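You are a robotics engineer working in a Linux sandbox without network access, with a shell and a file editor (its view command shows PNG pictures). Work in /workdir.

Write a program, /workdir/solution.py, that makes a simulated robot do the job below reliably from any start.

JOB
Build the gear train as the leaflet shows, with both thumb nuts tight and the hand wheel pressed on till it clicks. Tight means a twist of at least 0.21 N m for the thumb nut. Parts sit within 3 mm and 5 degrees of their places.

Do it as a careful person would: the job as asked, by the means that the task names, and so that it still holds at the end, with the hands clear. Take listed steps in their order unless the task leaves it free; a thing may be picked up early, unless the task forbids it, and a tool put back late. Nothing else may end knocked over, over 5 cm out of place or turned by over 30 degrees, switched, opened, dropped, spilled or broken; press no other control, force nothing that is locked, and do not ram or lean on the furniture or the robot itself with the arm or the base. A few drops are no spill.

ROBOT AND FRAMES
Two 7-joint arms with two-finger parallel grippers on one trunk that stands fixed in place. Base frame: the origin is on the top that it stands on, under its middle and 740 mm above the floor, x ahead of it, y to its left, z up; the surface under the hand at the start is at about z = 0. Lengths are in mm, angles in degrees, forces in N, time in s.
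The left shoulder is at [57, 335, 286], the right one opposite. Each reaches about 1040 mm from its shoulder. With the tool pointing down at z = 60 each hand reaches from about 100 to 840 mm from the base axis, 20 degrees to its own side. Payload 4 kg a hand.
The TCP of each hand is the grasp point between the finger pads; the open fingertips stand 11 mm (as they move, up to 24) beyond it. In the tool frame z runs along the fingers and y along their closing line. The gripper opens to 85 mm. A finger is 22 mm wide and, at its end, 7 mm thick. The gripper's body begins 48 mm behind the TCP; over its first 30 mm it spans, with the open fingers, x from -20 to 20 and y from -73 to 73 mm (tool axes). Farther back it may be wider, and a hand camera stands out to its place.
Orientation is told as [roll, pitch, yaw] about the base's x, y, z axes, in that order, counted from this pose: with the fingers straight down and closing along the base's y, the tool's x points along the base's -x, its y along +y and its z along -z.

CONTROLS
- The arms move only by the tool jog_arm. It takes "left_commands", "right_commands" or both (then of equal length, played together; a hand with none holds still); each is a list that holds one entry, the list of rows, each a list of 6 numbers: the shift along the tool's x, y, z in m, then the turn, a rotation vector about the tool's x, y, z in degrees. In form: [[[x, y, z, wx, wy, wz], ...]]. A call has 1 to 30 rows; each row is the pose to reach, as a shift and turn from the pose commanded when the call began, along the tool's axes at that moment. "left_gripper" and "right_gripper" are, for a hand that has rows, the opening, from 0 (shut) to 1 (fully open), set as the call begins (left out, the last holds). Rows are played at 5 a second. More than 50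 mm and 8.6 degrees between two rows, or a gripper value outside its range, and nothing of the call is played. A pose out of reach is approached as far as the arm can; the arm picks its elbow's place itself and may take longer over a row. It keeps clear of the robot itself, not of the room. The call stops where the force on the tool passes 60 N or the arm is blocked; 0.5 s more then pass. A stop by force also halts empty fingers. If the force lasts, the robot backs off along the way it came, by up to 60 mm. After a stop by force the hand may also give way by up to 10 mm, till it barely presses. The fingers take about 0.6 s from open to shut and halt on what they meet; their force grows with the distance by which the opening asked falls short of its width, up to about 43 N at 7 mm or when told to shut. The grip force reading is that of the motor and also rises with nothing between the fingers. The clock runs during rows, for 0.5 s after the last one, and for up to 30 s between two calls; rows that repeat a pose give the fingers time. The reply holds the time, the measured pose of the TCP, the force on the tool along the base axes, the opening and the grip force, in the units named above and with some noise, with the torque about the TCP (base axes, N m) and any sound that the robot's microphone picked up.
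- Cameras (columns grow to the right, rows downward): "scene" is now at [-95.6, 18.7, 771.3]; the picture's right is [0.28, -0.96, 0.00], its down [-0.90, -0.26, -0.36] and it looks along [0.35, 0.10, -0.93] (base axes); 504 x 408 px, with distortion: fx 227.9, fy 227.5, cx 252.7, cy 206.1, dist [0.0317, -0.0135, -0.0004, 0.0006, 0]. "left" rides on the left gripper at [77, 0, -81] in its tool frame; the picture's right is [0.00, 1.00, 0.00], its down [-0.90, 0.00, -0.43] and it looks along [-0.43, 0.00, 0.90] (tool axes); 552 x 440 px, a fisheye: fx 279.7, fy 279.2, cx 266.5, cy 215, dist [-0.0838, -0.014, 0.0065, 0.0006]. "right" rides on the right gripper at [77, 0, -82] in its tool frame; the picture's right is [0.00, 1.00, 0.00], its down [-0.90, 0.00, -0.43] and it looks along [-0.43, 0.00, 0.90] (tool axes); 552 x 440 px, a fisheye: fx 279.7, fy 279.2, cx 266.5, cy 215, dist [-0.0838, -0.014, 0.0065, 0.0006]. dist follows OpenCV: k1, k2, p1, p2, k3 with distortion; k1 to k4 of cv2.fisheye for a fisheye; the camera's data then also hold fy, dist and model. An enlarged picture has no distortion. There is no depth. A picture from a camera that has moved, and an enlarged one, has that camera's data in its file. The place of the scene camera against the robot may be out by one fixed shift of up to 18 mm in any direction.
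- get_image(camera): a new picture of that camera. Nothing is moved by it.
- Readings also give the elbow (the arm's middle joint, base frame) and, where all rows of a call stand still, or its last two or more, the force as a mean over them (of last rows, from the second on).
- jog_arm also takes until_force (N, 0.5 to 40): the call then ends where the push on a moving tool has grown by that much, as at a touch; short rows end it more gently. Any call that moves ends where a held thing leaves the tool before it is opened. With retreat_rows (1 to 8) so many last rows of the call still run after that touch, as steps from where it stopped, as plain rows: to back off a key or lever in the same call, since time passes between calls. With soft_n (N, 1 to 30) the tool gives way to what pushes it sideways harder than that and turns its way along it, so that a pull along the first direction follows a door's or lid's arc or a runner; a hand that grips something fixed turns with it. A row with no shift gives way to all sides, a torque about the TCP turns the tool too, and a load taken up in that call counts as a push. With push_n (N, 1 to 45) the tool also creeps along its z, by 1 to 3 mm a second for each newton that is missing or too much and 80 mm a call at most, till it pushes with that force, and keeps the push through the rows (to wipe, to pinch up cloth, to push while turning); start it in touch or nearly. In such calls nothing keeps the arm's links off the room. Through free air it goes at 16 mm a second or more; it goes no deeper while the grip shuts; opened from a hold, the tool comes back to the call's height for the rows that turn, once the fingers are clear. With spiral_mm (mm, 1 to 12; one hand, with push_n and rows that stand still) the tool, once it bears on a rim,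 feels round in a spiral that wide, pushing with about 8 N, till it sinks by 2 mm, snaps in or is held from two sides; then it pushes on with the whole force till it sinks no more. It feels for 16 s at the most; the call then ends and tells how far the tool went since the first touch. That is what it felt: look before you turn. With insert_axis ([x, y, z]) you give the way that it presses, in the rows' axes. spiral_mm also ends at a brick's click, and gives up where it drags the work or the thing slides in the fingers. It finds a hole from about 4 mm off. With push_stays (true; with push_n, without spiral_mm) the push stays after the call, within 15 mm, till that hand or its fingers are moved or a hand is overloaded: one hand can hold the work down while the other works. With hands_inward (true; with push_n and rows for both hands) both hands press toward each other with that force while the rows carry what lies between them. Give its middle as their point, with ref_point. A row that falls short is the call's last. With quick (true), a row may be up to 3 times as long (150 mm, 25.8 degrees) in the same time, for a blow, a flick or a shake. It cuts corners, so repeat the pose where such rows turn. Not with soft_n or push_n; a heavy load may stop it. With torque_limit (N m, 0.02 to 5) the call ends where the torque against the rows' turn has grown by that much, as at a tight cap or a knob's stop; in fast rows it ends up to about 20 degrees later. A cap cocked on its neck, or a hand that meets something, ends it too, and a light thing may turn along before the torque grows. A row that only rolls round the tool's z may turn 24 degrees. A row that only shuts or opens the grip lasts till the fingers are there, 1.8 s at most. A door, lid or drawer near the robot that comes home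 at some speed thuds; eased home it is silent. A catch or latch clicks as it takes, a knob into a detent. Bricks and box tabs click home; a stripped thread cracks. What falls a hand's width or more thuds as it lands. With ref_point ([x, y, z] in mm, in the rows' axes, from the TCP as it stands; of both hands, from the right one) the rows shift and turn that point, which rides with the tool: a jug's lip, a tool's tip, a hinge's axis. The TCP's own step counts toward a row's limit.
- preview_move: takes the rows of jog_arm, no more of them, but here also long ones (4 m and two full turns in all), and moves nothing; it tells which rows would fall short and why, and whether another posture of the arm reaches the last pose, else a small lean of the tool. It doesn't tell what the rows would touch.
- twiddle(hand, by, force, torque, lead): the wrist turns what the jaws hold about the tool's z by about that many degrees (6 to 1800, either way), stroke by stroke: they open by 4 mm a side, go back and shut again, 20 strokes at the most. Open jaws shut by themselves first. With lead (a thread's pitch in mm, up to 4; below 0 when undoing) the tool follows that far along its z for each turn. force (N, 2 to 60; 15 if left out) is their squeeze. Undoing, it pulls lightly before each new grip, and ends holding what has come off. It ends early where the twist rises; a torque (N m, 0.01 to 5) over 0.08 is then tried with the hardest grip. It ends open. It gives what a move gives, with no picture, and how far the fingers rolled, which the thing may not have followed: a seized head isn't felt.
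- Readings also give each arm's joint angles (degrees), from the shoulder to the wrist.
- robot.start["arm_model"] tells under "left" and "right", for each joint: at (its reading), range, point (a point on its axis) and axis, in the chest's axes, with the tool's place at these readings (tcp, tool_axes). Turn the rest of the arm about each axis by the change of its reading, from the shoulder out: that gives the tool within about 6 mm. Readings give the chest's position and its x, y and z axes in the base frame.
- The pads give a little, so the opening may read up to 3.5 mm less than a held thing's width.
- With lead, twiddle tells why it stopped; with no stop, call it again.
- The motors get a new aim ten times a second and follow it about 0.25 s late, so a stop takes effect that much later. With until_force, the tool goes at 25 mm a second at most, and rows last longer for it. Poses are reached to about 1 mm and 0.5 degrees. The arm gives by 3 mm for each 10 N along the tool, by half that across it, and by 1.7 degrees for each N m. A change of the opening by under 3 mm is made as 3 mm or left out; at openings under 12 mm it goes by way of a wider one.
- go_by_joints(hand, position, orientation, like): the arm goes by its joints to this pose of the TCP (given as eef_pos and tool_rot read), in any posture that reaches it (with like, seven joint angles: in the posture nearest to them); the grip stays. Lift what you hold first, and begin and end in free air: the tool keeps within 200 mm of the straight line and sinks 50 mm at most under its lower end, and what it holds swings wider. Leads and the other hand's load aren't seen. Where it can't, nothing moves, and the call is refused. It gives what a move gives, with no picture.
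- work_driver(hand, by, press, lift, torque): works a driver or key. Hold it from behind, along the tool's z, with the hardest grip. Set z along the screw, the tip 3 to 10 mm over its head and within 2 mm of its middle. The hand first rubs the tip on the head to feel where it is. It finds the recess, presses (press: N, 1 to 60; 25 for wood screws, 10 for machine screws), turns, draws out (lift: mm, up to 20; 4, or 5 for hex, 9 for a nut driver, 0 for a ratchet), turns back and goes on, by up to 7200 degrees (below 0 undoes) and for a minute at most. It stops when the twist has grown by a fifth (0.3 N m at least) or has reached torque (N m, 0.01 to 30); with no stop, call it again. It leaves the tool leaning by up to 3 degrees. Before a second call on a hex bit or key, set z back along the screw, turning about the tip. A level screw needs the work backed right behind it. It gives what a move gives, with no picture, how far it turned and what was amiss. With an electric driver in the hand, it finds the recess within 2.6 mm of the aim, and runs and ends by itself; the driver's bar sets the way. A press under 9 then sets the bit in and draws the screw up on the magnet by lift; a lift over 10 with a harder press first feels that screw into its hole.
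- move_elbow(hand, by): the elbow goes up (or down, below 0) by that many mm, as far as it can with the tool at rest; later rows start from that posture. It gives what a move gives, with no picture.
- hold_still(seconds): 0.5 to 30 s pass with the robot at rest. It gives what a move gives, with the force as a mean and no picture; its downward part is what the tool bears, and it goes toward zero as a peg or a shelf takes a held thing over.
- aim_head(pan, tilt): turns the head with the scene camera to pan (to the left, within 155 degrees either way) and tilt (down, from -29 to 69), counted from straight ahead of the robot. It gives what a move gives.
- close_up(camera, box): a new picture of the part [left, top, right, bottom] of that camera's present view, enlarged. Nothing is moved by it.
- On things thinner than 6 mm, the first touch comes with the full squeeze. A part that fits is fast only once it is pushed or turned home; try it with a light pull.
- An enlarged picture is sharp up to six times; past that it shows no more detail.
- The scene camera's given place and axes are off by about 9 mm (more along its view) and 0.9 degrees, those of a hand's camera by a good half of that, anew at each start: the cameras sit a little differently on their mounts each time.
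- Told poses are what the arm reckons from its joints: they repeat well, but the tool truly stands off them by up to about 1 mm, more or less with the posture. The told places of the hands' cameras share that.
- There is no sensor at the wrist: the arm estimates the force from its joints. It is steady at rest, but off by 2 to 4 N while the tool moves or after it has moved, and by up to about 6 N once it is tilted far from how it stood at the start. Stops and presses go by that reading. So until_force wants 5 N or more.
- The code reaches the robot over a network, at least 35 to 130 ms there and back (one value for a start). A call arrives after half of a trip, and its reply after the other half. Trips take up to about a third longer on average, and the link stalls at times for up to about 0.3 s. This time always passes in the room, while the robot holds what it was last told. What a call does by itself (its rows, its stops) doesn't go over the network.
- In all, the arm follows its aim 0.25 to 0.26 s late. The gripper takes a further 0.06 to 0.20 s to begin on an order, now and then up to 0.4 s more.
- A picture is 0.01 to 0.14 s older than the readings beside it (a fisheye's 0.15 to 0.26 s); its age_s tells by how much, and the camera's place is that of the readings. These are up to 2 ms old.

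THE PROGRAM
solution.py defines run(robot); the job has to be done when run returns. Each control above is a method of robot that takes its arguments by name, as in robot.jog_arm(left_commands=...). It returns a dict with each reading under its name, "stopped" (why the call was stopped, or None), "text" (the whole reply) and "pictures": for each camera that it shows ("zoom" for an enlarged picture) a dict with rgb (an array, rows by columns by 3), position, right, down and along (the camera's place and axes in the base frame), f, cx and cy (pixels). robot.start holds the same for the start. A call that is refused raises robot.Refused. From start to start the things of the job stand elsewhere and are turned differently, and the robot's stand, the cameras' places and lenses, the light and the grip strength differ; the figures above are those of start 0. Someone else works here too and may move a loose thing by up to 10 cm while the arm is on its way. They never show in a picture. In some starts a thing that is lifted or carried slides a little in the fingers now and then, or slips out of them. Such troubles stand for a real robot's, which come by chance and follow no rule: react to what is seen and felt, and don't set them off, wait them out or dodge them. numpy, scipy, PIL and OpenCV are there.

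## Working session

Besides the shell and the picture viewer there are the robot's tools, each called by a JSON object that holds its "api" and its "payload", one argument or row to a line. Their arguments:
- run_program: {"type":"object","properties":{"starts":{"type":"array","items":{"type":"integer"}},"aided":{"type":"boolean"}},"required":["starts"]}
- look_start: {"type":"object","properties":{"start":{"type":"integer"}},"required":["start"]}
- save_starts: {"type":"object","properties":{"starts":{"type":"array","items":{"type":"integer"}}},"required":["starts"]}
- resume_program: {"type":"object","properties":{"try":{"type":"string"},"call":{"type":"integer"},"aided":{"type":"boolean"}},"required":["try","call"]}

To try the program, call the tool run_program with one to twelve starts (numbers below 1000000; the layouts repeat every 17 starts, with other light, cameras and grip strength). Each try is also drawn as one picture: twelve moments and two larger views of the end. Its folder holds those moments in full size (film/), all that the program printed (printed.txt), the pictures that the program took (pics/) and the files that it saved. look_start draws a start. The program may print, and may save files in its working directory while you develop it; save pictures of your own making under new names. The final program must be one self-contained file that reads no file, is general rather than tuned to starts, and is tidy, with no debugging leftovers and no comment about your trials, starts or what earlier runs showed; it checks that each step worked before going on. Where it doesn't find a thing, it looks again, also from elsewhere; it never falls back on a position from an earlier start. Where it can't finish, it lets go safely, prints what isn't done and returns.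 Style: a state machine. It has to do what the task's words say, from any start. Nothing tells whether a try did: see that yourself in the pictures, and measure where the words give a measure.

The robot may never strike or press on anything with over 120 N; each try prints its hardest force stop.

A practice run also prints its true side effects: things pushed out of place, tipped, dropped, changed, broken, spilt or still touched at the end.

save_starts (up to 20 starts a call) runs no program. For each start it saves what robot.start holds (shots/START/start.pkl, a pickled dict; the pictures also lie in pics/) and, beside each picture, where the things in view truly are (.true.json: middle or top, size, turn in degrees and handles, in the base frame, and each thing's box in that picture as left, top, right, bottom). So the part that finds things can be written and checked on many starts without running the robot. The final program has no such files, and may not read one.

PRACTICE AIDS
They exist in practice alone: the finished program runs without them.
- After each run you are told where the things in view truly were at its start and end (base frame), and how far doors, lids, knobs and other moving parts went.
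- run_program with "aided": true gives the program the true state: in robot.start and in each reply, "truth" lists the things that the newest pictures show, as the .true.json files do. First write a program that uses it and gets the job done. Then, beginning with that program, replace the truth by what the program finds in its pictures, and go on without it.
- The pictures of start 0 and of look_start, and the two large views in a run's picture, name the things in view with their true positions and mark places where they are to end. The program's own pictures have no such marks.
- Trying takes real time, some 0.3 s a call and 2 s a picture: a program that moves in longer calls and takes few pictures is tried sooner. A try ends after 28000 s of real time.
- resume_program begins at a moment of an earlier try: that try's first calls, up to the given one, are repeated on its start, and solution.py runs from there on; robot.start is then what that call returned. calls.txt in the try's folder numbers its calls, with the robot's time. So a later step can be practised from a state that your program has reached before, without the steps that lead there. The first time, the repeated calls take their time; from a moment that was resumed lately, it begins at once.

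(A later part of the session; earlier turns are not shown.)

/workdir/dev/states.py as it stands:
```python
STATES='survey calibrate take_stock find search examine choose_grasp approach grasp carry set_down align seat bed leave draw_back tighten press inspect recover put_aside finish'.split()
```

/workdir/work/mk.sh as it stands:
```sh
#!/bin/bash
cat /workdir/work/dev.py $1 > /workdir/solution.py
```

```bash
cd /workdir && cat src/30_arm.py src/40_room.py
```

```text
# ---------------------------------------------------------------------------- the arms

FULL_OPENING = 85.0
PAD_HALF_WIDTH = 11.0
TRAVEL_HEIGHT = 128.0       # of the TCP, with the empty fingers over everything but the leaflet
PARK_HEIGHT = 320.0
SWING_HEIGHT = 360.0        # from which a move by the joints cannot sink onto the leaflet
WRIST_TURN_LIMIT = 150.0
WRIST_RANGE = (258.0, 720.0)  # from the shoulder to the wrist's centre
EASY_REACH = 470.0
UPPER_ARM, FOREARM = 421.0, 314.0
RESTING_JOINTS = [-80.0, 8.0, 0.0, 92.0, 0.0, 80.0, 0.0]
TOUCH_FORCE = 9.0
ROW_STEP, ROW_TURN = 36.0, 7.5
STILL = [0.0] * 6


def finger_reach(opening):
    """How far the fingertips stand beyond the TCP."""
    return math.sqrt(57.15 ** 2 - (opening / 2 - 6) ** 2) - 33.15


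def hand_spheres(opening):
    """Spheres (x, y, z, radius) in the tool frame that cover the hand and the wrist."""
    tip, pad = finger_reach(opening), opening / 2
    finger = [(x, pad + 3.5, tip - 4, 4) for x in (-8, -3, 3, 8)]
    finger += [(x, pad + 7, tip - rise, 7.5) for x in (-5, 5) for rise in (13, 22, 31)]
    finger += [(x, pad + 12 + (42 - pad) * k, tip - 42 - 24 * k, 11 + 6 * k)
               for x in (-6, 6) for k in (0, 0.33, 0.67, 1)]
    finger += [(0, 54, -72, 23), (0, 22, -72, 27), (60, 22, -152, 31)]
    middle = [(0, 0, -112, 42), (-42, 0, -100, 26), (50, 0, -105, 25), (84, 0, -99, 27)]
    middle += [(0, 0, -rise, 50) for rise in range(150, 311, 40)]
    return np.array(finger + [(x, -y, z, r) for x, y, z, r in finger] + middle, float)


class Link:
    """Calls the robot and keeps its newest readings."""

    def __init__(self, robot):
        self.robot = robot
        self.readings = robot.start
        self.sounds = []

    def __call__(self, control, **arguments):
        try:
            reply = getattr(self.robot, control)(**arguments)
        except self.robot.Refused as refusal:
            raise Setback(f"{control} was refused: {refusal}") from refusal
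        if "left_eef_pos" in reply:
            self.readings = reply
        self.sounds += re.findall(r"heard: (.*)", reply["text"])
        return reply


class Arm:
    def __init__(self, link, side):
        self.link, self.side = link, side
        self.sign = 1.0 if side == "left" else -1.0
        start = link.robot.start
        model = start["arm_model"][side]
        joints = np.array(model["point"])
        self.shoulder = np.array([*joints[0, :2], joints[1, 2]]) + start["chest position"]
        self.hand_length = np.linalg.norm(model["tcp"] - joints[5])
        self.mount = np.zeros(6)    # the camera's shift and turn from where it is told to be
        self.plate = None           # the plate's placement as this arm sees it
        self.rest = np.array([*(self.shoulder + 370 * direction(80 * self.sign))[:2],
                              PARK_HEIGHT, 80 * self.sign, 0.0])
        self.parked = False
        self.way_back = []          # along the way that it last took
        self.camera = start["pictures"][side]
        self.camera_pose = self.axes.T @ np.array(
            [self.camera["position"] - self.position]
            + [self.camera[axis] for axis in ("right", "down", "along")]).T

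    def reading(self, name):
        return self.link.readings[f"{self.side}_{name}"]

    @property
    def position(self):
        return np.array(self.reading("eef_pos"), float)

    @property
    def axes(self):
        turn = Rotation.from_euler("xyz", self.reading("tool_rot"), degrees=True)
        return turn.as_matrix() @ TOOL_DOWN

    @property
    def opening(self):
        return self.reading("gripper_width")

    @property
    def squeezing(self):
        """Whether the fingers press on something between them."""
        return self.opening > 4 and self.reading("grasp_force") > 5

    @property
    def pose(self):
        """The present pose, with its heading wound as the wrist's two rolling joints are."""
        position, axes = self.position, self.axes
        heading = bearing(axes[:, 1]) + 90.0
        lean = math.degrees(math.asin(axes[:, 2] @ direction(heading)))
        wound = self.azimuth(position) - self.sign * sum(self.reading("joint angles")[4::2])
        return np.array([*position, wound + wrap(heading - wound), lean])

    @property
    def solids(self):
        """The links and the hand, as convex solids."""
        wrist = self.position - self.hand_length * self.axes[:, 2]
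        joints = (self.shoulder * (1, 1, 0), self.shoulder, self.reading("elbow"), wrist,
                  self.position)
        return [np.concatenate([end + radius * BALL for end in ends])
                for radius, *ends in zip((50, 65, 55, 75), joints, joints[1:])]

    def azimuth(self, points):
        return bearing(np.asarray(points)[..., :2] - self.shoulder[:2])

    def wound(self, point, heading, lean=0.0):
        """A pose whose heading is wound so that the wrist's last joint allows it."""
        azimuth = self.azimuth(point)
        return np.array([*point[:3], azimuth + wrap(heading - azimuth), lean])

    def wrist_turn(self, poses):
        return np.abs(np.asarray(poses)[..., 3] - self.azimuth(poses))

    def in_range(self, poses, spare=0.0):
        """A quick test of reach; the robot's own preview has the last word.

        The upper arm must never stand upright, nor the hand in line with the forearm,
        since the shoulder or the wrist may flip over there.
        """
        poses = np.atleast_2d(poses)
        hands = self.hand_length * attitude(poses)[:, :, 2]
        wrists = poses[:, :3] - hands - self.shoulder
        spans, reaches = np.linalg.norm(wrists, axis=1), np.linalg.norm(wrists[:, :2], axis=1)
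        cosines = (FOREARM ** 2 + spans ** 2 - UPPER_ARM ** 2) / (2 * FOREARM * spans)
        slopes = np.arcsin(wrists[:, 2] / spans) - np.arccos(cosines.clip(-1, 1))  # of the forearm
        outward = np.sum(hands[:, :2] * wrists[:, :2], axis=1) / reaches
        bends = np.sin(slopes) * outward - np.cos(slopes) * hands[:, 2]
        return np.min([spans - WRIST_RANGE[0], WRIST_RANGE[1] - spans, reaches - 150, bends - 75,
                       np.linalg.norm(wrists - UPPER_ARM * UP, axis=1) - FOREARM - 20]) > spare

    def swing(self, start, end):
        """Waypoints from one pose to another, on an arc round the shoulder."""
        first, last = ([distance(pose, self.shoulder), self.azimuth(pose), *pose[2:]]
                       for pose in (start, end))
        arc = np.linspace(first, last, 2 + int(abs(last[1] - first[1]) / 25))[1:]
        return [np.array([*(self.shoulder + reach * direction(azimuth))[:2], *rest])
                for reach, azimuth, *rest in arc]

    def rows(self, poses):
        axes = self.axes
        shifts = (poses[:, :3] - self.position) @ axes / 1000.0
        turns = Rotation.from_matrix(axes.T @ attitude(poses)).as_rotvec(degrees=True)
        for before, turn in zip(turns, turns[1:]):      # keep on turning past half a turn
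            whole = 360.0 * turn / (np.linalg.norm(turn) + 1e-9)
            turn += whole * round((before - turn) @ whole / 360.0 ** 2)
        return np.hstack([shifts, turns]).tolist()

    def reaches(self, waypoints):
        poses = subdivide([self.pose, *waypoints], 1000.0, 40.0)
        poses = poses[::-math.ceil(len(poses) / 30)][::-1]
        try:
            reply = self.link("preview_move", **{f"{self.side}_commands": [self.rows(poses)]})
        except Setback:     # the way is too long or too winding to be previewed
            return False
        return "fall short" not in reply["text"]

    def jog(self, rows, opening=None, **options):
        options[f"{self.side}_commands"] = [rows]
        if opening is not None:
            options[f"{self.side}_gripper"] = min(1.0, opening / FULL_OPENING)
        self.parked = False
        return self.link("jog_arm", **options)

    def take(self, way, step=ROW_STEP, opening=None):
        if not way:
            raise Setback(f"no clear way for the {self.side} arm")
        start, self.way_back = self.pose, []
        self.follow(way, step, opening)
        self.way_back = [*way[::-1], start]

    def follow(self, waypoints, step=ROW_STEP, opening=None):
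        """Moves through free air, and makes sure of having arrived."""
        poses = subdivide([self.pose, *waypoints], step, ROW_TURN)
        leaning = np.ptp(poses[:, 4]) / 22
        for batch in np.array_split(poses, math.ceil(max(len(poses) / 20, leaning))):
            if not self.arrives(batch, opening):
                rest = subdivide([self.pose, batch[-1]], step, ROW_TURN)
                if len(rest) > 2 or not self.arrives(rest, opening):
                    raise Setback(f"the {self.side} arm fell short")
            if leaning > 1:
                self.raise_elbow()

    def arrives(self, poses, opening=None):
        """A hand that was left askew is given more than one row to reach the first pose."""
        rows = self.rows(poses)
        lead = np.linspace(STILL, rows[0], 2 + int(np.linalg.norm(rows[0][3:]) / (ROW_TURN + 1)))
        stopped = self.jog(lead[1:-1].tolist() + rows + rows[-1:], opening)["stopped"]
        if stopped:
            raise Setback(f"the {self.side} arm was {stopped.split(';')[0]}")
        return (np.linalg.norm(self.position - poses[-1, :3]) < 5
                and np.allclose(self.axes, attitude(poses[-1]), atol=0.07))

    def settle(self, pose):
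        """Moves to a pose nearby and trims what the arm misses it by."""
        self.follow([pose])
        for _ in range(2):
            error = pose - self.pose
            if math.hypot(*error[:2]) > 0.6 or abs(error[3]) > 0.3:
                self.follow([self.pose + 0.6 * error])

    def rise(self, z):
        """Goes straight up to a height, or as far toward it as the arm can."""
        if self.position[2] < z - 1:
            self.arrives(subdivide([self.pose, at_height(self.pose, z)], ROW_STEP, ROW_TURN))

    def lower(self, z, force=TOUCH_FORCE):
        """Goes straight down to a height; tells whether a touch ended that."""
        down = self.axes.T @ UP * (z - self.position[2])
        count = min(29, max(1, math.ceil(np.linalg.norm(down) / 4)))
        rows = [[*(down * (i + 1) / count / 1000.0), 0.0, 0.0, 0.0] for i in range(count)]
        return bool(self.jog(rows + rows[-1:], until_force=force)["stopped"])

    def raise_elbow(self):
        """Undoes the sideways drift of the elbow that long moves bring."""
        _, lift, twist = self.reading("joint angles")[:3]
        if abs(twist) > 35 and lift > 5:
            self.link("move_elbow", hand=self.side, by=300)

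    def park(self, way):
        """Goes to rest; by the joints, high up, if the way fails or a joint has flipped over."""
        if way and self.reaches(way):
            self.take(way, opening=FULL_OPENING)
        if distance(self.position, self.rest) > 10 or min(self.reading("joint angles")[1::4]) < 0:
            self.rise(SWING_HEIGHT)
            if self.position[2] < PARK_HEIGHT:
                raise Setback(f"the {self.side} arm cannot rise")
            self.link("go_by_joints", hand=self.side, like=RESTING_JOINTS,
                      position=at_height(self.rest, SWING_HEIGHT)[:3].tolist(),
                      orientation=[0.0, 0.0, float(wrap(self.rest[3] + 180))])
            self.take([self.rest], opening=FULL_OPENING)
        self.raise_elbow()
        self.parked = True

    def twist(self, by, torque):
        """Turns a nut down; tells whether the torque was reached."""
        stopped = self.link("twiddle", hand=self.side, by=by, force=15, torque=torque,
                            lead=THREAD_LEAD)["stopped"]
        if stopped and "rose to the torque" not in stopped:
            raise Setback(f"the turning stopped: {stopped}")
        return bool(stopped)

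    def set_opening(self, opening):
        self.jog([STILL] * 4, opening)

    def picture(self, points):
        """An enlarged picture of the points from the hand's camera."""
        self.link("hold_still", seconds=0.5)
        offset, right, down, along = (self.axes @ self.camera_pose).T
        whole = dict(self.camera, position=self.position + offset, right=right, down=down,
                     along=along)
        return enlarge(self.link, self.side, View(whole, self.mount), points, 0.8)


# ---------------------------------------------------------------------------- the bench

TRUNK_RADIUS = 52.0
ARM_BASE_RADIUS = 52.0
BRACKET = slab((84, 25), 70, 150) - (22, 0, 0)     # on the trunk, for the head's pole
FLATS = (((0, 0, 0), PLATE_HALF, PLATE_TOP), ((0, STAND_OFFSET, 0), STAND_HALF, RACK_TOP),
         (RACK_OFFSET, RACK_HALF, RACK_TOP))


def block(centre, top, radius=0.0, half=(0.0, 0.0), yaw=0.0):
    """An upright prism over a rectangle that is grown by a radius."""
    return [centre[0], centre[1], yaw, half[0], half[1], radius, top]


def part_blocks(part, margin):
    if not part.directed:
        return [block(part.foot, part.foot[2] + top + margin, radius * TEETH_OUT + margin)
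                for radius, _, top in part.kind.profile]
    blocks = []
    for solid in part.solids:
        centre = solid.mean(0)
        half = np.abs(to_local(np.array([*centre, part.yaw]), solid)).max(0)
        blocks.append(block(centre, centre[2] + half[2] + margin, margin, half, part.yaw))
    return blocks


def beyond(first, second):
    """The distance from a corner's region, given the distances beyond its two sides."""
    outside = np.hypot(np.maximum(first, 0), np.maximum(second, 0))
    return outside + np.minimum(np.maximum(first, second), 0)


def clearances(blocks, points):
    """How far each point is from the nearest block; below 0 inside it."""
    x, y, yaw, half_x, half_y, radius, top = np.asarray(blocks, float).T
    cos, sin = np.cos(np.radians(yaw)), np.sin(np.radians(yaw))
    dx, dy = points[..., 0, None] - x, points[..., 1, None] - y
    beside = beyond(np.abs(dx * cos + dy * sin) - half_x, np.abs(dy * cos - dx * sin) - half_y)
    return beyond(beside - radius, points[..., 2, None] - top).min(-1)


def clearance(blocks, body, poses):
    """How near a body of spheres in the tool frame comes to the blocks at these poses."""
    poses = np.atleast_2d(poses)
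    centres = np.einsum("pij,sj->psi", attitude(poses), body[:, :3]) + poses[:, None, :3]
    return (clearances(blocks, centres) - body[:, 3]).min()


@dataclass
class Bench:
    """Where things stand, as last seen."""

    arms: list
    plate: np.ndarray = None
    leaflet: np.ndarray = None      # the middle of its front edge; its own y runs backward
    parts: list = field(default_factory=list)   # the loose ones
    mounted: list = field(default_factory=list)
    tiles: list = field(default_factory=list)   # the head's last sights of the table
    measured: bool = False      # whether the hands' cameras have made these places exact

    def wanted(self):
        """The kinds of the parts that are still to be mounted, the widest first."""
        kinds = dict.fromkeys(step.kind for step in STEPS[len(self.mounted):])
        return sorted(kinds, key=lambda kind: -kind.radius)

    def loose(self, kind):
        return [part for part in self.parts if part.kind is kind]

    def holds(self, point):
        """Whether a point lies in the work area, which ends at the leaflet."""
        return (distance(point, self.plate) < 600 and point[0] > -130
                and to_local(self.leaflet, point)[1] < 110)

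    def floor(self, point):
        """The height of the flat thing under a point."""
        local = to_local(self.plate, point)
        for middle, half, top in FLATS:
            if np.all(np.abs(local - middle)[:2] < half):
                return top
        return 0.0

    def rests_plainly(self, part):
        """Whether a part is where one picture is enough to tell how it lies."""
        if part.kind is BRIDGE:
            return distance(part.foot, to_base(self.plate, (0, STAND_OFFSET, 0))) < 15
        return not part.fallen and part.foot[2] < RACK_TOP + 1

    def is_table(self, point):
        """Whether the head has seen bare table all round a point."""
        points = np.concatenate([disc(point, radius) for radius in (8, 18, 28)])
        return any(tile.sample(tile.likeness(("wood",)), tile.project(points)).min() > 0
                   for tile in self.tiles)

    def pins(self):
        return [to_base(self.plate, cylinder((station, 0), PIN_RADIUS, PLATE_TOP, top))
                for station, top in PINS]

    def fixtures(self):
        """The plate, the stand and the rack with its pegs, as convex solids."""
        solids = [slab(half, 0, top) + middle for middle, half, top in FLATS]
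        solids += [slab((6, STAND_HALF[1]), 0, STAND_TOP + 6) + (s, STAND_OFFSET, 0)
                   for s in (-STAND_POST, STAND_POST)]
        solids += [cylinder((s, 0), 4, 0, 20) + RACK_OFFSET for s in RACK_PEGS]
        return [to_base(self.plate, solid) for solid in solids]

    def scenery(self):
        """The leaflet and the robot's feet, as convex solids."""
        tent = np.concatenate([LEAFLET_FACE, LEAFLET_FACE * (1, 0, 0) + (0, LEAFLET_DEPTH, 0)])
        return [to_base(self.leaflet, tent), cylinder((0, 0), TRUNK_RADIUS - 5, 0, 60), BRACKET,
                *(cylinder(arm.shoulder, ARM_BASE_RADIUS - 5, 0, 150) for arm in self.arms)]

    def fixture_blocks(self, margin):
        pieces = [(middle, top, 0, half) for middle, half, top in FLATS]
        pieces += [((station, 0, 0), top, PIN_RADIUS, (0, 0)) for station, top in PINS]
        pieces += [((s, STAND_OFFSET, 0), STAND_TOP + 6, 1, (6, STAND_HALF[1]))
                   for s in (-STAND_POST, STAND_POST)]
        pieces += [(np.add(RACK_OFFSET, (s, 0, 0)), 22, PIN_RADIUS, (0, 0)) for s in RACK_PEGS]
        return [block(to_base(self.plate, middle), top, radius + margin, half, self.plate[3])
                for middle, top, radius, half in pieces]

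    def standing_blocks(self, tight=False):
        """The robot's own feet, the leaflet as a stair, and whatever lies behind the leaflet."""
        blocks = [block((0, 0), 1000, TRUNK_RADIUS)]
        blocks += [block(arm.shoulder, arm.shoulder[2], ARM_BASE_RADIUS) for arm in self.arms]
        if self.leaflet is not None:
            back, top = LEAFLET_RIDGE
            margin = 1 if tight else 10 if self.measured else 30
            for share in np.linspace(0, 1, 14, endpoint=False):
                half = (LEAFLET_HALF_WIDTH, (LEAFLET_DEPTH - share * back) / 2)
                centre = to_base(self.leaflet, (0, LEAFLET_DEPTH - half[1], 0))
                blocks.append(block(centre, top * (share + 1 / 14) + margin, margin, half,
                                    self.leaflet[3]))
            behind = to_base(self.leaflet, (0, LEAFLET_DEPTH + 500, 0))
            blocks.append(block(behind, top, 0, (1000, 500), self.leaflet[3]))
        return blocks

    def blocks(self, without=None, tight=False):
        """All that is in the way; tight blocks leave only the margin of the hand's spheres."""
        others = [part for part in self.parts + self.mounted if part is not without]
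        return (self.standing_blocks(tight) + self.fixture_blocks(-0.5 if tight else 1.5)
                + [piece for part in others for piece in part_blocks(part, -0.5 if tight else 3)])

    def give_way_to(self, arm):
        for other in self.arms:
            if other is not arm and not other.parked:
                other.rise(TRAVEL_HEIGHT)
                other.park(self.way_on(other, other.rest, FULL_OPENING))

    def routes(self, arm, start, end, body, without=None):
        """Ways between two poses that keep the body clear, in one swing or by one corner."""
        blocks = self.blocks(without)
        least = min(4.0, clearance(blocks, body, [start, end]) - 0.5)
        spots = [start[:2], end[:2]]
        spots += [(arm.shoulder + reach * direction(arm.sign * angle))[:2]
                  for reach in range(270, 661, 65) for angle in range(-90, 91, 12)]
        corners = [arm.wound((*spot, high[2]), like[3], like[4])
                   for spot in spots for like in (end, start)
                   for high in sorted((start, end), key=lambda pose: -pose[2])]
        corners.sort(key=lambda c: round(distance(start, c) + distance(c, end) - c[2] / 4))
        direct = [arm.swing(start, end)] if abs(start[2] - end[2]) < 80 else []
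        cornered = (arm.swing(start, corner) + arm.swing(corner, end) for corner in corners
                    if arm.wrist_turn(corner) < WRIST_TURN_LIMIT)
        for way in itertools.chain(direct, cornered):
            poses = subdivide([start, *way], 15.0, 8.0)
            if arm.in_range(poses, spare=-6) and clearance(blocks, body, poses) >= least:
                yield way

    def way_to(self, arm, end, body=None, opening=None):
        arm.raise_elbow()
        if body is None:
            body = np.vstack([hand_spheres(width) for width in (arm.opening, opening or 0)])
        ways = itertools.islice(self.routes(arm, arm.pose, end, body), 12)
        return next(filter(arm.reaches, ways), None)

    def way_on(self, arm, end, opening):
        """An empty hand that finds no way on first goes back the way it came."""
        way = self.way_to(arm, end, opening=opening)
        if not way and arm.way_back and arm.reaches(arm.way_back):
            arm.take(arm.way_back)
            way = self.way_to(arm, end, opening=opening)
        return way

    def handiest(self, point):
        return cheapest(self.arms, lambda arm: abs(distance(arm.shoulder, point) - EASY_REACH))

    def standpoints(self, arm, point, heading, z):
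        """Clear poses of the open hand from which its camera sees a point, the nearest first."""
        ideal = point - 35 * direction(heading)
        for place in (ideal, *disc(ideal, 45, 8), *disc(ideal, 90, 8)):
            reach = np.clip(distance(place, arm.shoulder), 275, 680)
            place = arm.shoulder + reach * direction(arm.azimuth(place))
            pose = arm.wound((*place[:2], z), heading)
            if (distance(pose, point) < 260 and arm.wrist_turn(pose) < WRIST_TURN_LIMIT
                    and clearance(self.blocks(), hand_spheres(FULL_OPENING), pose) > 15):
                yield pose

    def visit(self, arm, point, turns, heights=(TRAVEL_HEIGHT, 180.0)):
        """Takes the hand to one such pose for each turn of it, if it can; yields at each."""
        for turn, z in zip(turns, itertools.cycle(heights)):
            poses = self.standpoints(arm, point, arm.azimuth(point) + turn, z)
            for pose in itertools.islice(poses, 2):
                self.give_way_to(arm)
                way = self.way_to(arm, pose, opening=FULL_OPENING)
                if way:
                    arm.take(way, opening=FULL_OPENING)
                    yield pose
                    break
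```

```bash
cd /workdir && cat src/50_plan.py; cat mk.sh; cat dev/log.py; cat dev/fault.py dev/fault6.py
```

```text
# ---------------------------------------------------------------------------- planning

FINGER_ROOM = 16.0          # how much wider than a part the fingers open
TIGHT_ROOM = 7.0            # the same, where the part lies close to something
FINGER_GAP = 1.8            # between the fingertips and what a part stands on
CARRY_HEIGHT = 98.0         # of a carried part's lowest point
UPRIGHT_LEANS = (0, 10, -10, 20, -20, 30, -30, 38, -38)
LEAN_RANGE = (-44.0, 60.0)  # beyond it the camera or the wrist comes too near the table


def across(radius):
    """The opening of fingers that hold a round section, which may have teeth."""
    return 2 * TEETH_OUT * radius - 1


@dataclass(frozen=True)
class Hold:
    """Where and how the fingers take a part."""

    heading: float
    lean: float
    level: float        # along the part's axis, from its foot
    width: float
    room: float = FINGER_ROOM
    aside: float = 0.0  # off that axis, toward the heading
    rise: float = 0.0

    @classmethod
    def usual(cls, part, heading, lean=0.0, room=FINGER_ROOM):
        """An upright part is held by its hub, a toppled one where it is widest."""
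        if not part.toppled:
            return cls(heading, lean, part.kind.grip, part.kind.width, room)
        radius, bottom, top = max(part.kind.profile)
        return cls(heading, lean, (bottom + top) / 2, across(radius), room)

    @property
    def opening(self):
        return self.width + self.room

    def turn(self, part):
        """From the hand's heading to the part's yaw, in whole quarter turns."""
        if part.directed:
            return 90 * round(wrap(part.yaw - self.heading) / 90)
        return 180 if self.lean > 0 else 0

    def upright_lean(self, part):
        """The lean at which the hand has the part as nearly upright as it can."""
        return float(np.clip(self.lean + direction(self.turn(part))[0] * part.tilt, *LEAN_RANGE))

    def rights(self, part):
        """Whether that stands the part up, or at least lays it from its head on its side."""
        tilt_left = abs(part.tilt) - abs(self.upright_lean(part) - self.lean)
        return tilt_left < (90 if part.tilt > 150 else part.kind.safe_tilt)

    def pose(self, arm, part):
        heading = part.yaw - self.turn(part) if part.directed else self.heading
        axes = attitude((0, 0, 0, heading, self.lean))
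        dip = PAD_HALF_WIDTH * axes[2, 0]   # of the pads' low corner under their middle
        tips = part.place(self.aside * direction(heading - part.yaw) + self.level * UP)
        if part.toppled:
            tips += 7.0 * axes[:, 2]
        else:
            tips += abs(dip) * UP + 0.9 * dip * direction(heading)
        floor = 0.0 if part.kind is BRIDGE else part.bottom
        tips[2] = max(tips[2], floor + FINGER_GAP + abs(dip)) + self.rise
        return arm.wound(tips - finger_reach(self.width) * axes[:, 2], heading, self.lean)


class Grip:
    """How a part sits in a hand that took it at a pose, and at what lean it is put down."""

    def __init__(self, arm, part, hold, pose):
        self.arm, self.part, self.hold, self.start = arm, part, hold, pose
        self.turn = hold.turn(part)
        self.sense, endwise, _ = direction(self.turn).round()
        self.foot = (part.foot - pose[:3]) @ attitude(pose) * (1, abs(endwise), 1)
        self.lean = pose[4] + hold.rights(part) * (hold.upright_lean(part) - hold.lean)

    def tilt_at(self, lean):
        return self.part.tilt - self.sense * (lean - self.start[4])

    def part_at(self, pose):
        return Part(self.part.kind, pose[:3] + attitude(pose) @ self.foot, pose[3] + self.turn,
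                    self.tilt_at(pose[4]))

    def pose_for(self, foot, heading):
        position = foot - attitude((0, 0, 0, heading, self.lean)) @ self.foot
        return self.arm.wound(position, heading, self.lean)

    def lifted(self, pose, bottom=CARRY_HEIGHT):
        return at_height(pose, pose[2] + bottom - self.part_at(pose).bottom)

    def standing(self, spot, heading):
        """The lowest pose over a spot that the part and the fingers allow."""
        pose = self.pose_for(spot, heading)
        pose[:2] += (spot - self.part_at(pose).middle)[:2]
        pose, axes = self.lifted(pose, spot[2]), attitude(pose)
        corner = finger_reach(self.hold.width) * axes[2, 2] - PAD_HALF_WIDTH * abs(axes[2, 0])
        return at_height(pose, max(pose[2], FINGER_GAP - corner))

    @property
    def body(self):
        held = self.part_at(self.start).points[::2]
        held = (held - self.start[:3]) @ attitude(self.start)
        return np.vstack([hand_spheres(self.hold.width), np.c_[held, np.full(len(held), 2.0)]])


@dataclass
class Plan:
    arm: Arm
    hold: Hold
    goal_heading: float
    spot: np.ndarray = None     # where the part is set down on its way; None: on its pin


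def room_at(arm, pose, opening, blocks):
    """The room that the open hand has on its way down to a pose; below 0 if it has none."""
    way = subdivide([at_height(pose, TRAVEL_HEIGHT + 20), pose], 20.0, 8.0)
    if arm.wrist_turn(pose) > WRIST_TURN_LIMIT or not arm.in_range(way):
        return -math.inf
    body = hand_spheres(opening)
    if clearance([block((0, 0), 0, 1e4)], body[body[:, 3] > 12], pose) < 2:
        return -math.inf
    return clearance(blocks, body, way)


class Planner:
    """Chooses the arm and the hold, and a free spot where no hold leads straight to the pin."""

    def __init__(self, bench):
        self.bench = bench
        self.tried = []     # poses that this step has used: a second attempt prefers others

    def cost(self, arm, pose, opening, blocks):
        """How strained, cramped or stale a pose is; endless where the hand has no room."""
        room = room_at(arm, pose, opening, blocks)
        repeats = sum(np.all(np.abs(pose - old) < (6, 6, 4, 25, 7)) for old in self.tried)
        return arm.wrist_turn(pose) / 15 - min(room, 14.0) + 10 * repeats if room > 0 else math.inf

    def headings(self, part):
        if part.directed:
            return [part.yaw, part.yaw + 180]
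        return self.bench.plate[3] + np.arange(0, 360, 15)

    def usual_holds(self, part, leans, room=FINGER_ROOM):
        return [Hold.usual(part, heading, lean, room)
                for lean in leans for heading in self.headings(part)]

    def odd_holds(self, part):
        """Holds that get a part out of a tight place: off its middle, higher up, end to end."""
        kind = part.kind
        plain = [hold for room in (FINGER_ROOM, TIGHT_ROOM)
                 for hold in self.usual_holds(part, (0, 18, -18, 36, -36), room)]
        if not part.toppled:
            asides = range(-90, 91, 15) if kind is BRIDGE else (-6, -3, 0, 3, 6)
            return [replace(hold, aside=aside, rise=rise) for hold in plain for aside in asides
                    for rise in (0, 5) if hold.room == TIGHT_ROOM]
        holds = [replace(hold, level=level, width=across(radius), rise=rise)
                 for hold in plain for radius, bottom, top in kind.profile
                 for level in np.linspace(bottom - 3, top + 3, 5) for rise in (0, 3)]
        if abs(abs(part.tilt) - 90) < 15:
            holds += [replace(hold, heading=hold.heading + 90, level=kind.height / 2,
                              width=kind.height, aside=aside, rise=rise)
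                      for hold in plain for aside in range(-8, 9, 2) for rise in (0, 6)]
        return holds

    def righting_holds(self, part):
        leans = np.linspace(*LEAN_RANGE, 27) if part.fallen else UPRIGHT_LEANS
        return [hold for hold in self.usual_holds(part, leans) if hold.rights(part)]

    def obstacles(self, part, width, room):
        """What is in the way of the fingers, with the wider sections of a toppled part."""
        own = [piece for piece, (radius, _, _) in zip(part_blocks(part, 1), part.kind.profile)
               if part.toppled and across(radius) > width]
        return np.array(self.bench.blocks(part, tight=room < FINGER_ROOM) + own)

    def grips(self, arm, part, holds):
        """Those of the holds that the hand has room for, the easiest first."""
        obstacles, usual = functools.cache(self.obstacles), Hold.usual(part, 0)

        def cost(grip):
            hold = grip.hold
            oddness = (abs(hold.level - usual.level) + abs(hold.aside)) / 5 + hold.rise / 2
            leaning = max(abs(hold.lean), abs(grip.lean)) / (4 if part.fallen else 1)
            return (self.cost(arm, grip.start, hold.opening, obstacles(part, hold.width, hold.room))
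                    + oddness + leaning + abs(grip.tilt_at(grip.lean)) - hold.room)

        return cheapest([Grip(arm, part, hold, hold.pose(arm, part)) for hold in holds], cost)

    def seat_poses(self, arm, step):
        """The clear poses for holding a part on its pin, with the fingers across the row."""
        seated = Part(step.kind, to_base(arm.plate, (step.station, 0, step.let_go)), arm.plate[3])
        poses = [Hold.usual(seated, seated.yaw + turn).pose(arm, seated) for turn in (0, 180)]
        opening, blocks = step.kind.width + FINGER_ROOM, self.bench.standing_blocks()
        return cheapest(poses, lambda pose: self.cost(arm, pose, opening, blocks))

    def free_spots(self, part, step):
        """Places for a part from which some arm can take it straight to its pin."""
        bench = self.bench
        blocks = bench.blocks(without=part)
        placers = [arm for arm in bench.arms if self.seat_poses(arm, step)]
        posts = [(0, 0)] + [arm.shoulder for arm in bench.arms]

        def cost(spot):
            there = Part(part.kind, spot, bench.plate[3])
            room = clearances(blocks, there.points).min()
            handy = any(arm.in_range(Hold.usual(there, 0).pose(arm, there), spare=35)
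                        for arm in placers)
            aside = min(distance(spot, post) for post in posts)
            if room < 22 or not handy or aside < 165 or not bench.is_table(spot):
                return math.inf
            repeats = sum(distance(spot, old) < 50 for old in self.tried)
            return (distance(spot, part.foot) / 10 + distance(spot, bench.plate) / 20
                    + 10 * repeats - min(room, 50))

        spots = to_base(bench.plate, grid(range(-330, 331, 30), range(-240, 121, 30)))
        return cheapest(spots, cost)

    def can_right(self, part, blocks):
        """Whether a hand can stand the part up, once it has settled on the table."""
        tilt = min((0, *part.kind.falls), key=lambda tilt: abs(tilt - part.tilt))
        part = part.moved(0 * UP, tilt=tilt - part.tilt)
        part = part.moved(-part.bottom * UP)
        return any(room_at(arm, hold.pose(arm, part), hold.opening, blocks) > 8
                   for hold in self.righting_holds(part) for arm in self.bench.arms)

    def releases(self, grip, spots):
        """The spots where the hand can set the part down, each with its pose there.

        A part that stays toppled is laid so that it can be stood up next.
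        """
        blocks, opening = self.bench.blocks(without=grip.part), grip.hold.width + FINGER_ROOM
        turns = [-grip.turn] if grip.part.kind is BRIDGE else range(0, 360, 20)
        for spot in spots:
            poses = [grip.standing(spot, self.bench.plate[3] + turn) for turn in turns]
            for pose in cheapest(poses, lambda pose: self.cost(grip.arm, pose, opening, blocks)):
                if grip.hold.rights(grip.part) or self.can_right(grip.part_at(pose), blocks):
                    yield spot, pose
                    break

    def way_to_grasp(self, grip):
        arm, grasp = grip.arm, grip.start
        self.bench.give_way_to(arm)
        arm.raise_elbow()
        hover = at_height(grasp, max(TRAVEL_HEIGHT, grip.lifted(grasp)[2]))
        ways = self.bench.routes(arm, arm.pose, hover, hand_spheres(grip.hold.opening))
        return next((way for way in itertools.islice(ways, 2) if arm.reaches([*way, grasp])), None)

    def leads_on(self, grip, there, goal):
        """Whether the arm, having gone that way to the grasp, can carry the part to the goal."""
        lifted = grip.lifted(grip.start)
        carries = self.bench.routes(grip.arm, lifted, grip.lifted(goal), grip.body, grip.part)
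        return any(grip.arm.reaches([*there, lifted, *carry, goal])
                   for carry in itertools.islice(carries, 2))

    def straight_to_pin(self, arm, part, step, holds):
        goals = [] if part.fallen else self.seat_poses(arm, step)
        for grip in self.grips(arm, part, holds)[:6] if goals else []:
            there = self.way_to_grasp(grip)
            for goal in goals if there else []:
                reversed_bridge = abs(wrap(grip.part_at(goal).yaw - arm.plate[3])) > 90
                if part.kind is BRIDGE and reversed_bridge:
                    continue
                if self.leads_on(grip, there, goal):
                    return Plan(arm, grip.hold, goal[3])
        return None

    def by_way_of_spot(self, arm, part, step, holds):
        attitudes = {}
        for grip in self.grips(arm, part, holds):
            attitudes.setdefault((grip.hold.heading, grip.hold.lean), grip)
        spots = self.free_spots(part, step)[:40] if attitudes else []
        for grip in itertools.islice(attitudes.values(), 30):
            there = self.way_to_grasp(grip)
            releases = self.releases(grip, spots if there else [])
            for spot, goal in itertools.islice(releases, 0, 9, 3):
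                if self.leads_on(grip, there, goal):
                    return Plan(arm, grip.hold, goal[3], spot)
        return None

    def plan(self, part, step):
        pin = to_base(self.bench.plate, (step.station, 0, 0))

        def strain(arm):
            reaches = [distance(point, arm.shoulder) for point in (part.foot, pin)]
            return max(abs(reach - EASY_REACH) for reach in reaches) + 40 * arm.parked

        ways = ((self.straight_to_pin, self.usual_holds(part, (0,))),
                (self.straight_to_pin, self.usual_holds(part, (0,), TIGHT_ROOM)),
                (self.by_way_of_spot, self.righting_holds(part)),
                (self.by_way_of_spot, self.odd_holds(part)))
        for (way, holds), arm in itertools.product(ways, cheapest(self.bench.arms, strain)):
            plan = way(arm, part, step, holds)
            if plan:
                return plan
        raise Setback(f"no arm can take the {part.kind.name}")


#!/bin/bash
# mk.sh aid | log | final
cd /workdir
case $1 in
 aid) cat src/[1-5]*.py src/7*.py dev/aid.py dev/states.py dev/log.py > solution.py;;
 log) cat src/*.py dev/states.py dev/log.py $2 > solution.py;;
 final) cat src/*.py > solution.py;;
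esac
python3 -m pyflakes solution.py 2>/dev/null | head; python3 -c "import ast;ast.parse(open('/workdir/solution.py').read())"; wc -l solution.py

# ======== dev logging
import pickle, time as _time
np.set_printoptions(precision=1,suppress=True,linewidth=200)
LOG=[]; DET=open('detail.txt','w'); CUR={}
def det(*a): print(*a,file=DET); DET.flush()
_call=Link.__call__
CAP=1500
def _snap(b):
    P=lambda p:(p.kind.name,p.foot.copy(),p.yaw,p.tilt,p.quality,p.checked)
    return dict(parts=[P(p) for p in b.bench.parts],mounted=[P(p) for p in b.bench.mounted],part=b.part and P(b.part),plate=b.bench.plate,leaflet=b.bench.leaflet,arms=[(a.mount.copy(),a.plate) for a in b.arms],mount=b.eyes.mount.copy(),woods=dict(b.eyes.woods))
def _logged(self,control,**k):
    CUR['all']=CUR.get('all',0)+1
    if CUR['all']>CAP or _time.process_time()>900: raise RuntimeError('dev cap')
    r=_call(self,control,**k); b=CUR.get('b')
    st=CUR.get('state','')
    if control=='preview_move':
        if 'fall short' in r['text']: det('     preview',r['text'][:170])
        return r
    if control in('close_up','get_image'):
        for n,p in r['pictures'].items():
            LOG.append(dict(state=st,tag=st,cam=k['camera'],pic=dict(p,rgb=cv2.imencode('.jpg',p['rgb'][...,::-1],[cv2.IMWRITE_JPEG_QUALITY,98,cv2.IMWRITE_JPEG_SAMPLING_FACTOR,cv2.IMWRITE_JPEG_SAMPLING_FACTOR_444])[1]),snap=_snap(b),truth=r.get('truth'),read={a:v for a,v in self.readings.items() if a not in('pictures','truth','text')},step=len(STEPS)-len(b.steps),grip=b.grip and dict(width=b.grip.hold.width,foot=b.grip.foot.copy(),lean=b.grip.lean,sense=b.grip.sense),kind=b.part.kind.name if b.part else None))
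        CUR['n']=CUR.get('n',0)+1; det('   pic',len(LOG)-1,k['camera'])
        return r
    CUR['n']=CUR.get('n',0)+1
    side='left' if 'left_commands' in k else 'right' if 'right_commands' in k else k.get('hand')
    if control in('move_elbow','go_by_joints'): det('  ',control,np.array(r[side+'_joint angles']),r['stopped'] or '',[x for x in r['text'].split('\n') if 'leant' in x] or '')
    elif side:
        if r[side+'_joint angles'][5]<0 and not CUR.get('flip'+side): print('FLIP',side,st); det('FLIP',r[side+'_joint angles'])
        CUR['flip'+side]=r[side+'_joint angles'][5]<0; CUR['elb']=min(CUR.get('elb',999),r[side+'_elbow'][2])
        arm=[a for a in b.arms if a.side==side][0]; s=''
        if b.part is not None and r.get('truth'):
            c=[t for t in r['truth'] if t['name']==b.part.kind.name]
            if c:
                t=min(c,key=lambda t:np.linalg.norm(np.array(t['centre'])-arm.position)); v=arm.axes.T@(np.array(t['centre'])-arm.position)
                s=f"| {t['centre']} rel {v} tilt {t['tilt']} z {t['foot_top_z']}"
                if b.grip is not None and st in('carry','grasp','set_down','seat','align') and arm.opening<b.part.kind.width+4:
                    if CUR.get('g') is not b.grip: CUR['g']=b.grip; CUR['v']=v
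                    if np.linalg.norm(v-CUR['v'])>2: s+=' !!SLIDE'; print('SLIDE',b.part.kind.name,st,v-CUR['v'],t['tilt']); CUR['v']=v
        ex=[x[:90] for x in r['text'].split('\n') if not x.startswith(('left_','right_','chest','head pan','time')) and 'allow' not in x and 'stopped in' not in x]
        opts={a:v for a,v in k.items() if 'commands' not in a and a!='hand'}
        det(f"  {CUR['n']} {r['time']} {side[0]} {arm.pose} w{arm.opening}/{r[side+'_grasp_force']:.0f} F{np.array(r[side+'_wrist_force'])}",opts or '',(r['stopped'] or '')[-150:-60] if control=='jog_arm' and 'commanded' in (r['stopped'] or '') else r['stopped'] or '',ex or '',s)
    return r
Link.__call__=_logged
def _wrap(name):
    f=getattr(Builder,name)
    def g(self):
        CUR['b']=self; CUR['state']=name; det(name.upper(),self.steps[0].kind.name if self.steps else '', 'cpu',round(_time.process_time()))
        try: r=f(self)
        except Setback as e: det('SETBACK',e); raise
        if name in('approach','examine','search','take_stock','inspect'):
            ps=self.bench.parts if name=='take_stock' else self.candidates() if self.steps and name!='inspect' else []
            T=[t for t in (LOG[-1]['truth'] or [])]
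            for p in ps:
                c=sorted([t for t in T if t['name']==p.kind.name],key=lambda t:distance(t['centre'],p.foot))[:1]
                det('   part',p.kind.name,p.foot,f'yaw {p.yaw:.0f} tilt {p.tilt:.0f} q {p.quality:.2f}','checked'*p.checked,*[f"| err {p.place((0,0,p.kind.height/2))-t['centre']} tilt {t['tilt']}" for t in c])
            if name in('examine','search'): print(name[0].upper(),end=' ')
        if name=='choose_grasp':
            p=self.plan; det('  plan',p.arm.side,self.part.foot,np.array(list(vars(p.hold).values())),round(p.goal_heading),p.spot)
            if self.part.fallen or p.hold.room<16: print(('R' if p.hold.rights(self.part) else 'M')+'t'*(p.hold.room<16),end=' ')
        return r
    setattr(Builder,name,g)
for _n in STATES: 
    if hasattr(Builder,_n): _wrap(_n)
_run=run
def run(robot):
    try: _run(robot)
    finally:
        pickle.dump(LOG,open('log.pkl','wb')); det('END cpu',_time.process_time()); print('calls',CUR.get('n'),'elbow',CUR.get('elb'),'cpu',round(_time.process_time()))
_park=Arm.park
def _p(self,way):
    _park(self,way); det('   parked',self.side,np.array(self.reading('joint angles')))
Arm.park=_p

# ======== practice only: drop parts on purpose, skip the long nut turning
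CAP=2000
STEPS=tuple(replace(s,seat=66) if s.kind is NUT else s for s in STEPS)
Arm.twist=lambda self,by,torque: True
_carry=Builder.carry; DONE=set(); RNG={}
def _dropping(self):
    n=len(self.steps)
    rng=RNG.setdefault(0,np.random.default_rng(int(abs(self.arms[0].mount[0])*1e6)))
    if n in DONE: return _carry(self)
    DONE.add(n)
    if rng.random()>DROP.get(self.step.kind.name,0.6): return _carry(self)
    CUR['state']='drop'
    arm=self.arm; way=self.bench.way_to(arm,self.grip.lifted(self.goal()),self.grip.body)
    poses=subdivide([arm.pose,*way],20,6)
    loc=to_local(self.bench.plate,poses[:,:3]); ks=[i for i,p in enumerate(loc) if not OVER or abs(p[0])<130 and -50<p[1]<100]
    if not ks: DONE.discard(n); CUR['state']='carry'; return _carry(self)
    k=int(rng.choice(ks)); lean=np.array([0,0,0,0,rng.uniform(-14,14)*(not OVER)])
    if not arm.in_range(poses[k]+lean,10): lean*=0
    arm.follow([*poses[:k],poses[k]+lean])
    rows=arm.rows(poses[k:k+3]+lean); arm.jog(rows+rows[-1:]*8,self.grip.hold.width+10)
    print('DROP',self.step.kind.name,'at',to_local(self.bench.plate,poses[k][:3]).round())
    det('DROP'); raise Setback('dropped')
Builder.carry=_dropping
def _frun(self):
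    state=self.survey
    while self.steps:
        while state and self.steps and self.patience>0:
            self.patience-=1
            try: state=state()
            except Setback as s:
                if str(s)!='dropped': print(f'{self.step.kind.name}: {s}')
                self.patience-=8; state=self.recover
        if self.steps:
            print('FAILED',self.step.kind.name); det('FAILED')
            if self.holding() or self.step.kind in (PILLAR,BRIDGE): break
            self.bench.mounted.append(Part(self.step.kind,np.array([-300,0,0.]))); self.steps.pop(0); self.begin_step(); state=self.recover
    self.finish()
Builder.run=_frun
DROP={'red gear':.2,'yellow gear':.2,'green gear':.3,'blue pinion':.9,'long pillar':.7,'bearing bridge':.9,'hand wheel':1}; FAR=6
OVER=False

OVER=True
DROP={'red gear':.6,'yellow gear':.6,'green gear':.6,'short spacer':.6,'blue pinion':.6,'long pillar':.5,'bearing bridge':0,'thumb nut':.5,'hand wheel':.7}
```

```bash
cd /workdir && ./mk.sh final && awk 'length>100' solution.py | wc -l && cp solution.py work/final_v3.py
```

```text
2029 solution.py
0
```

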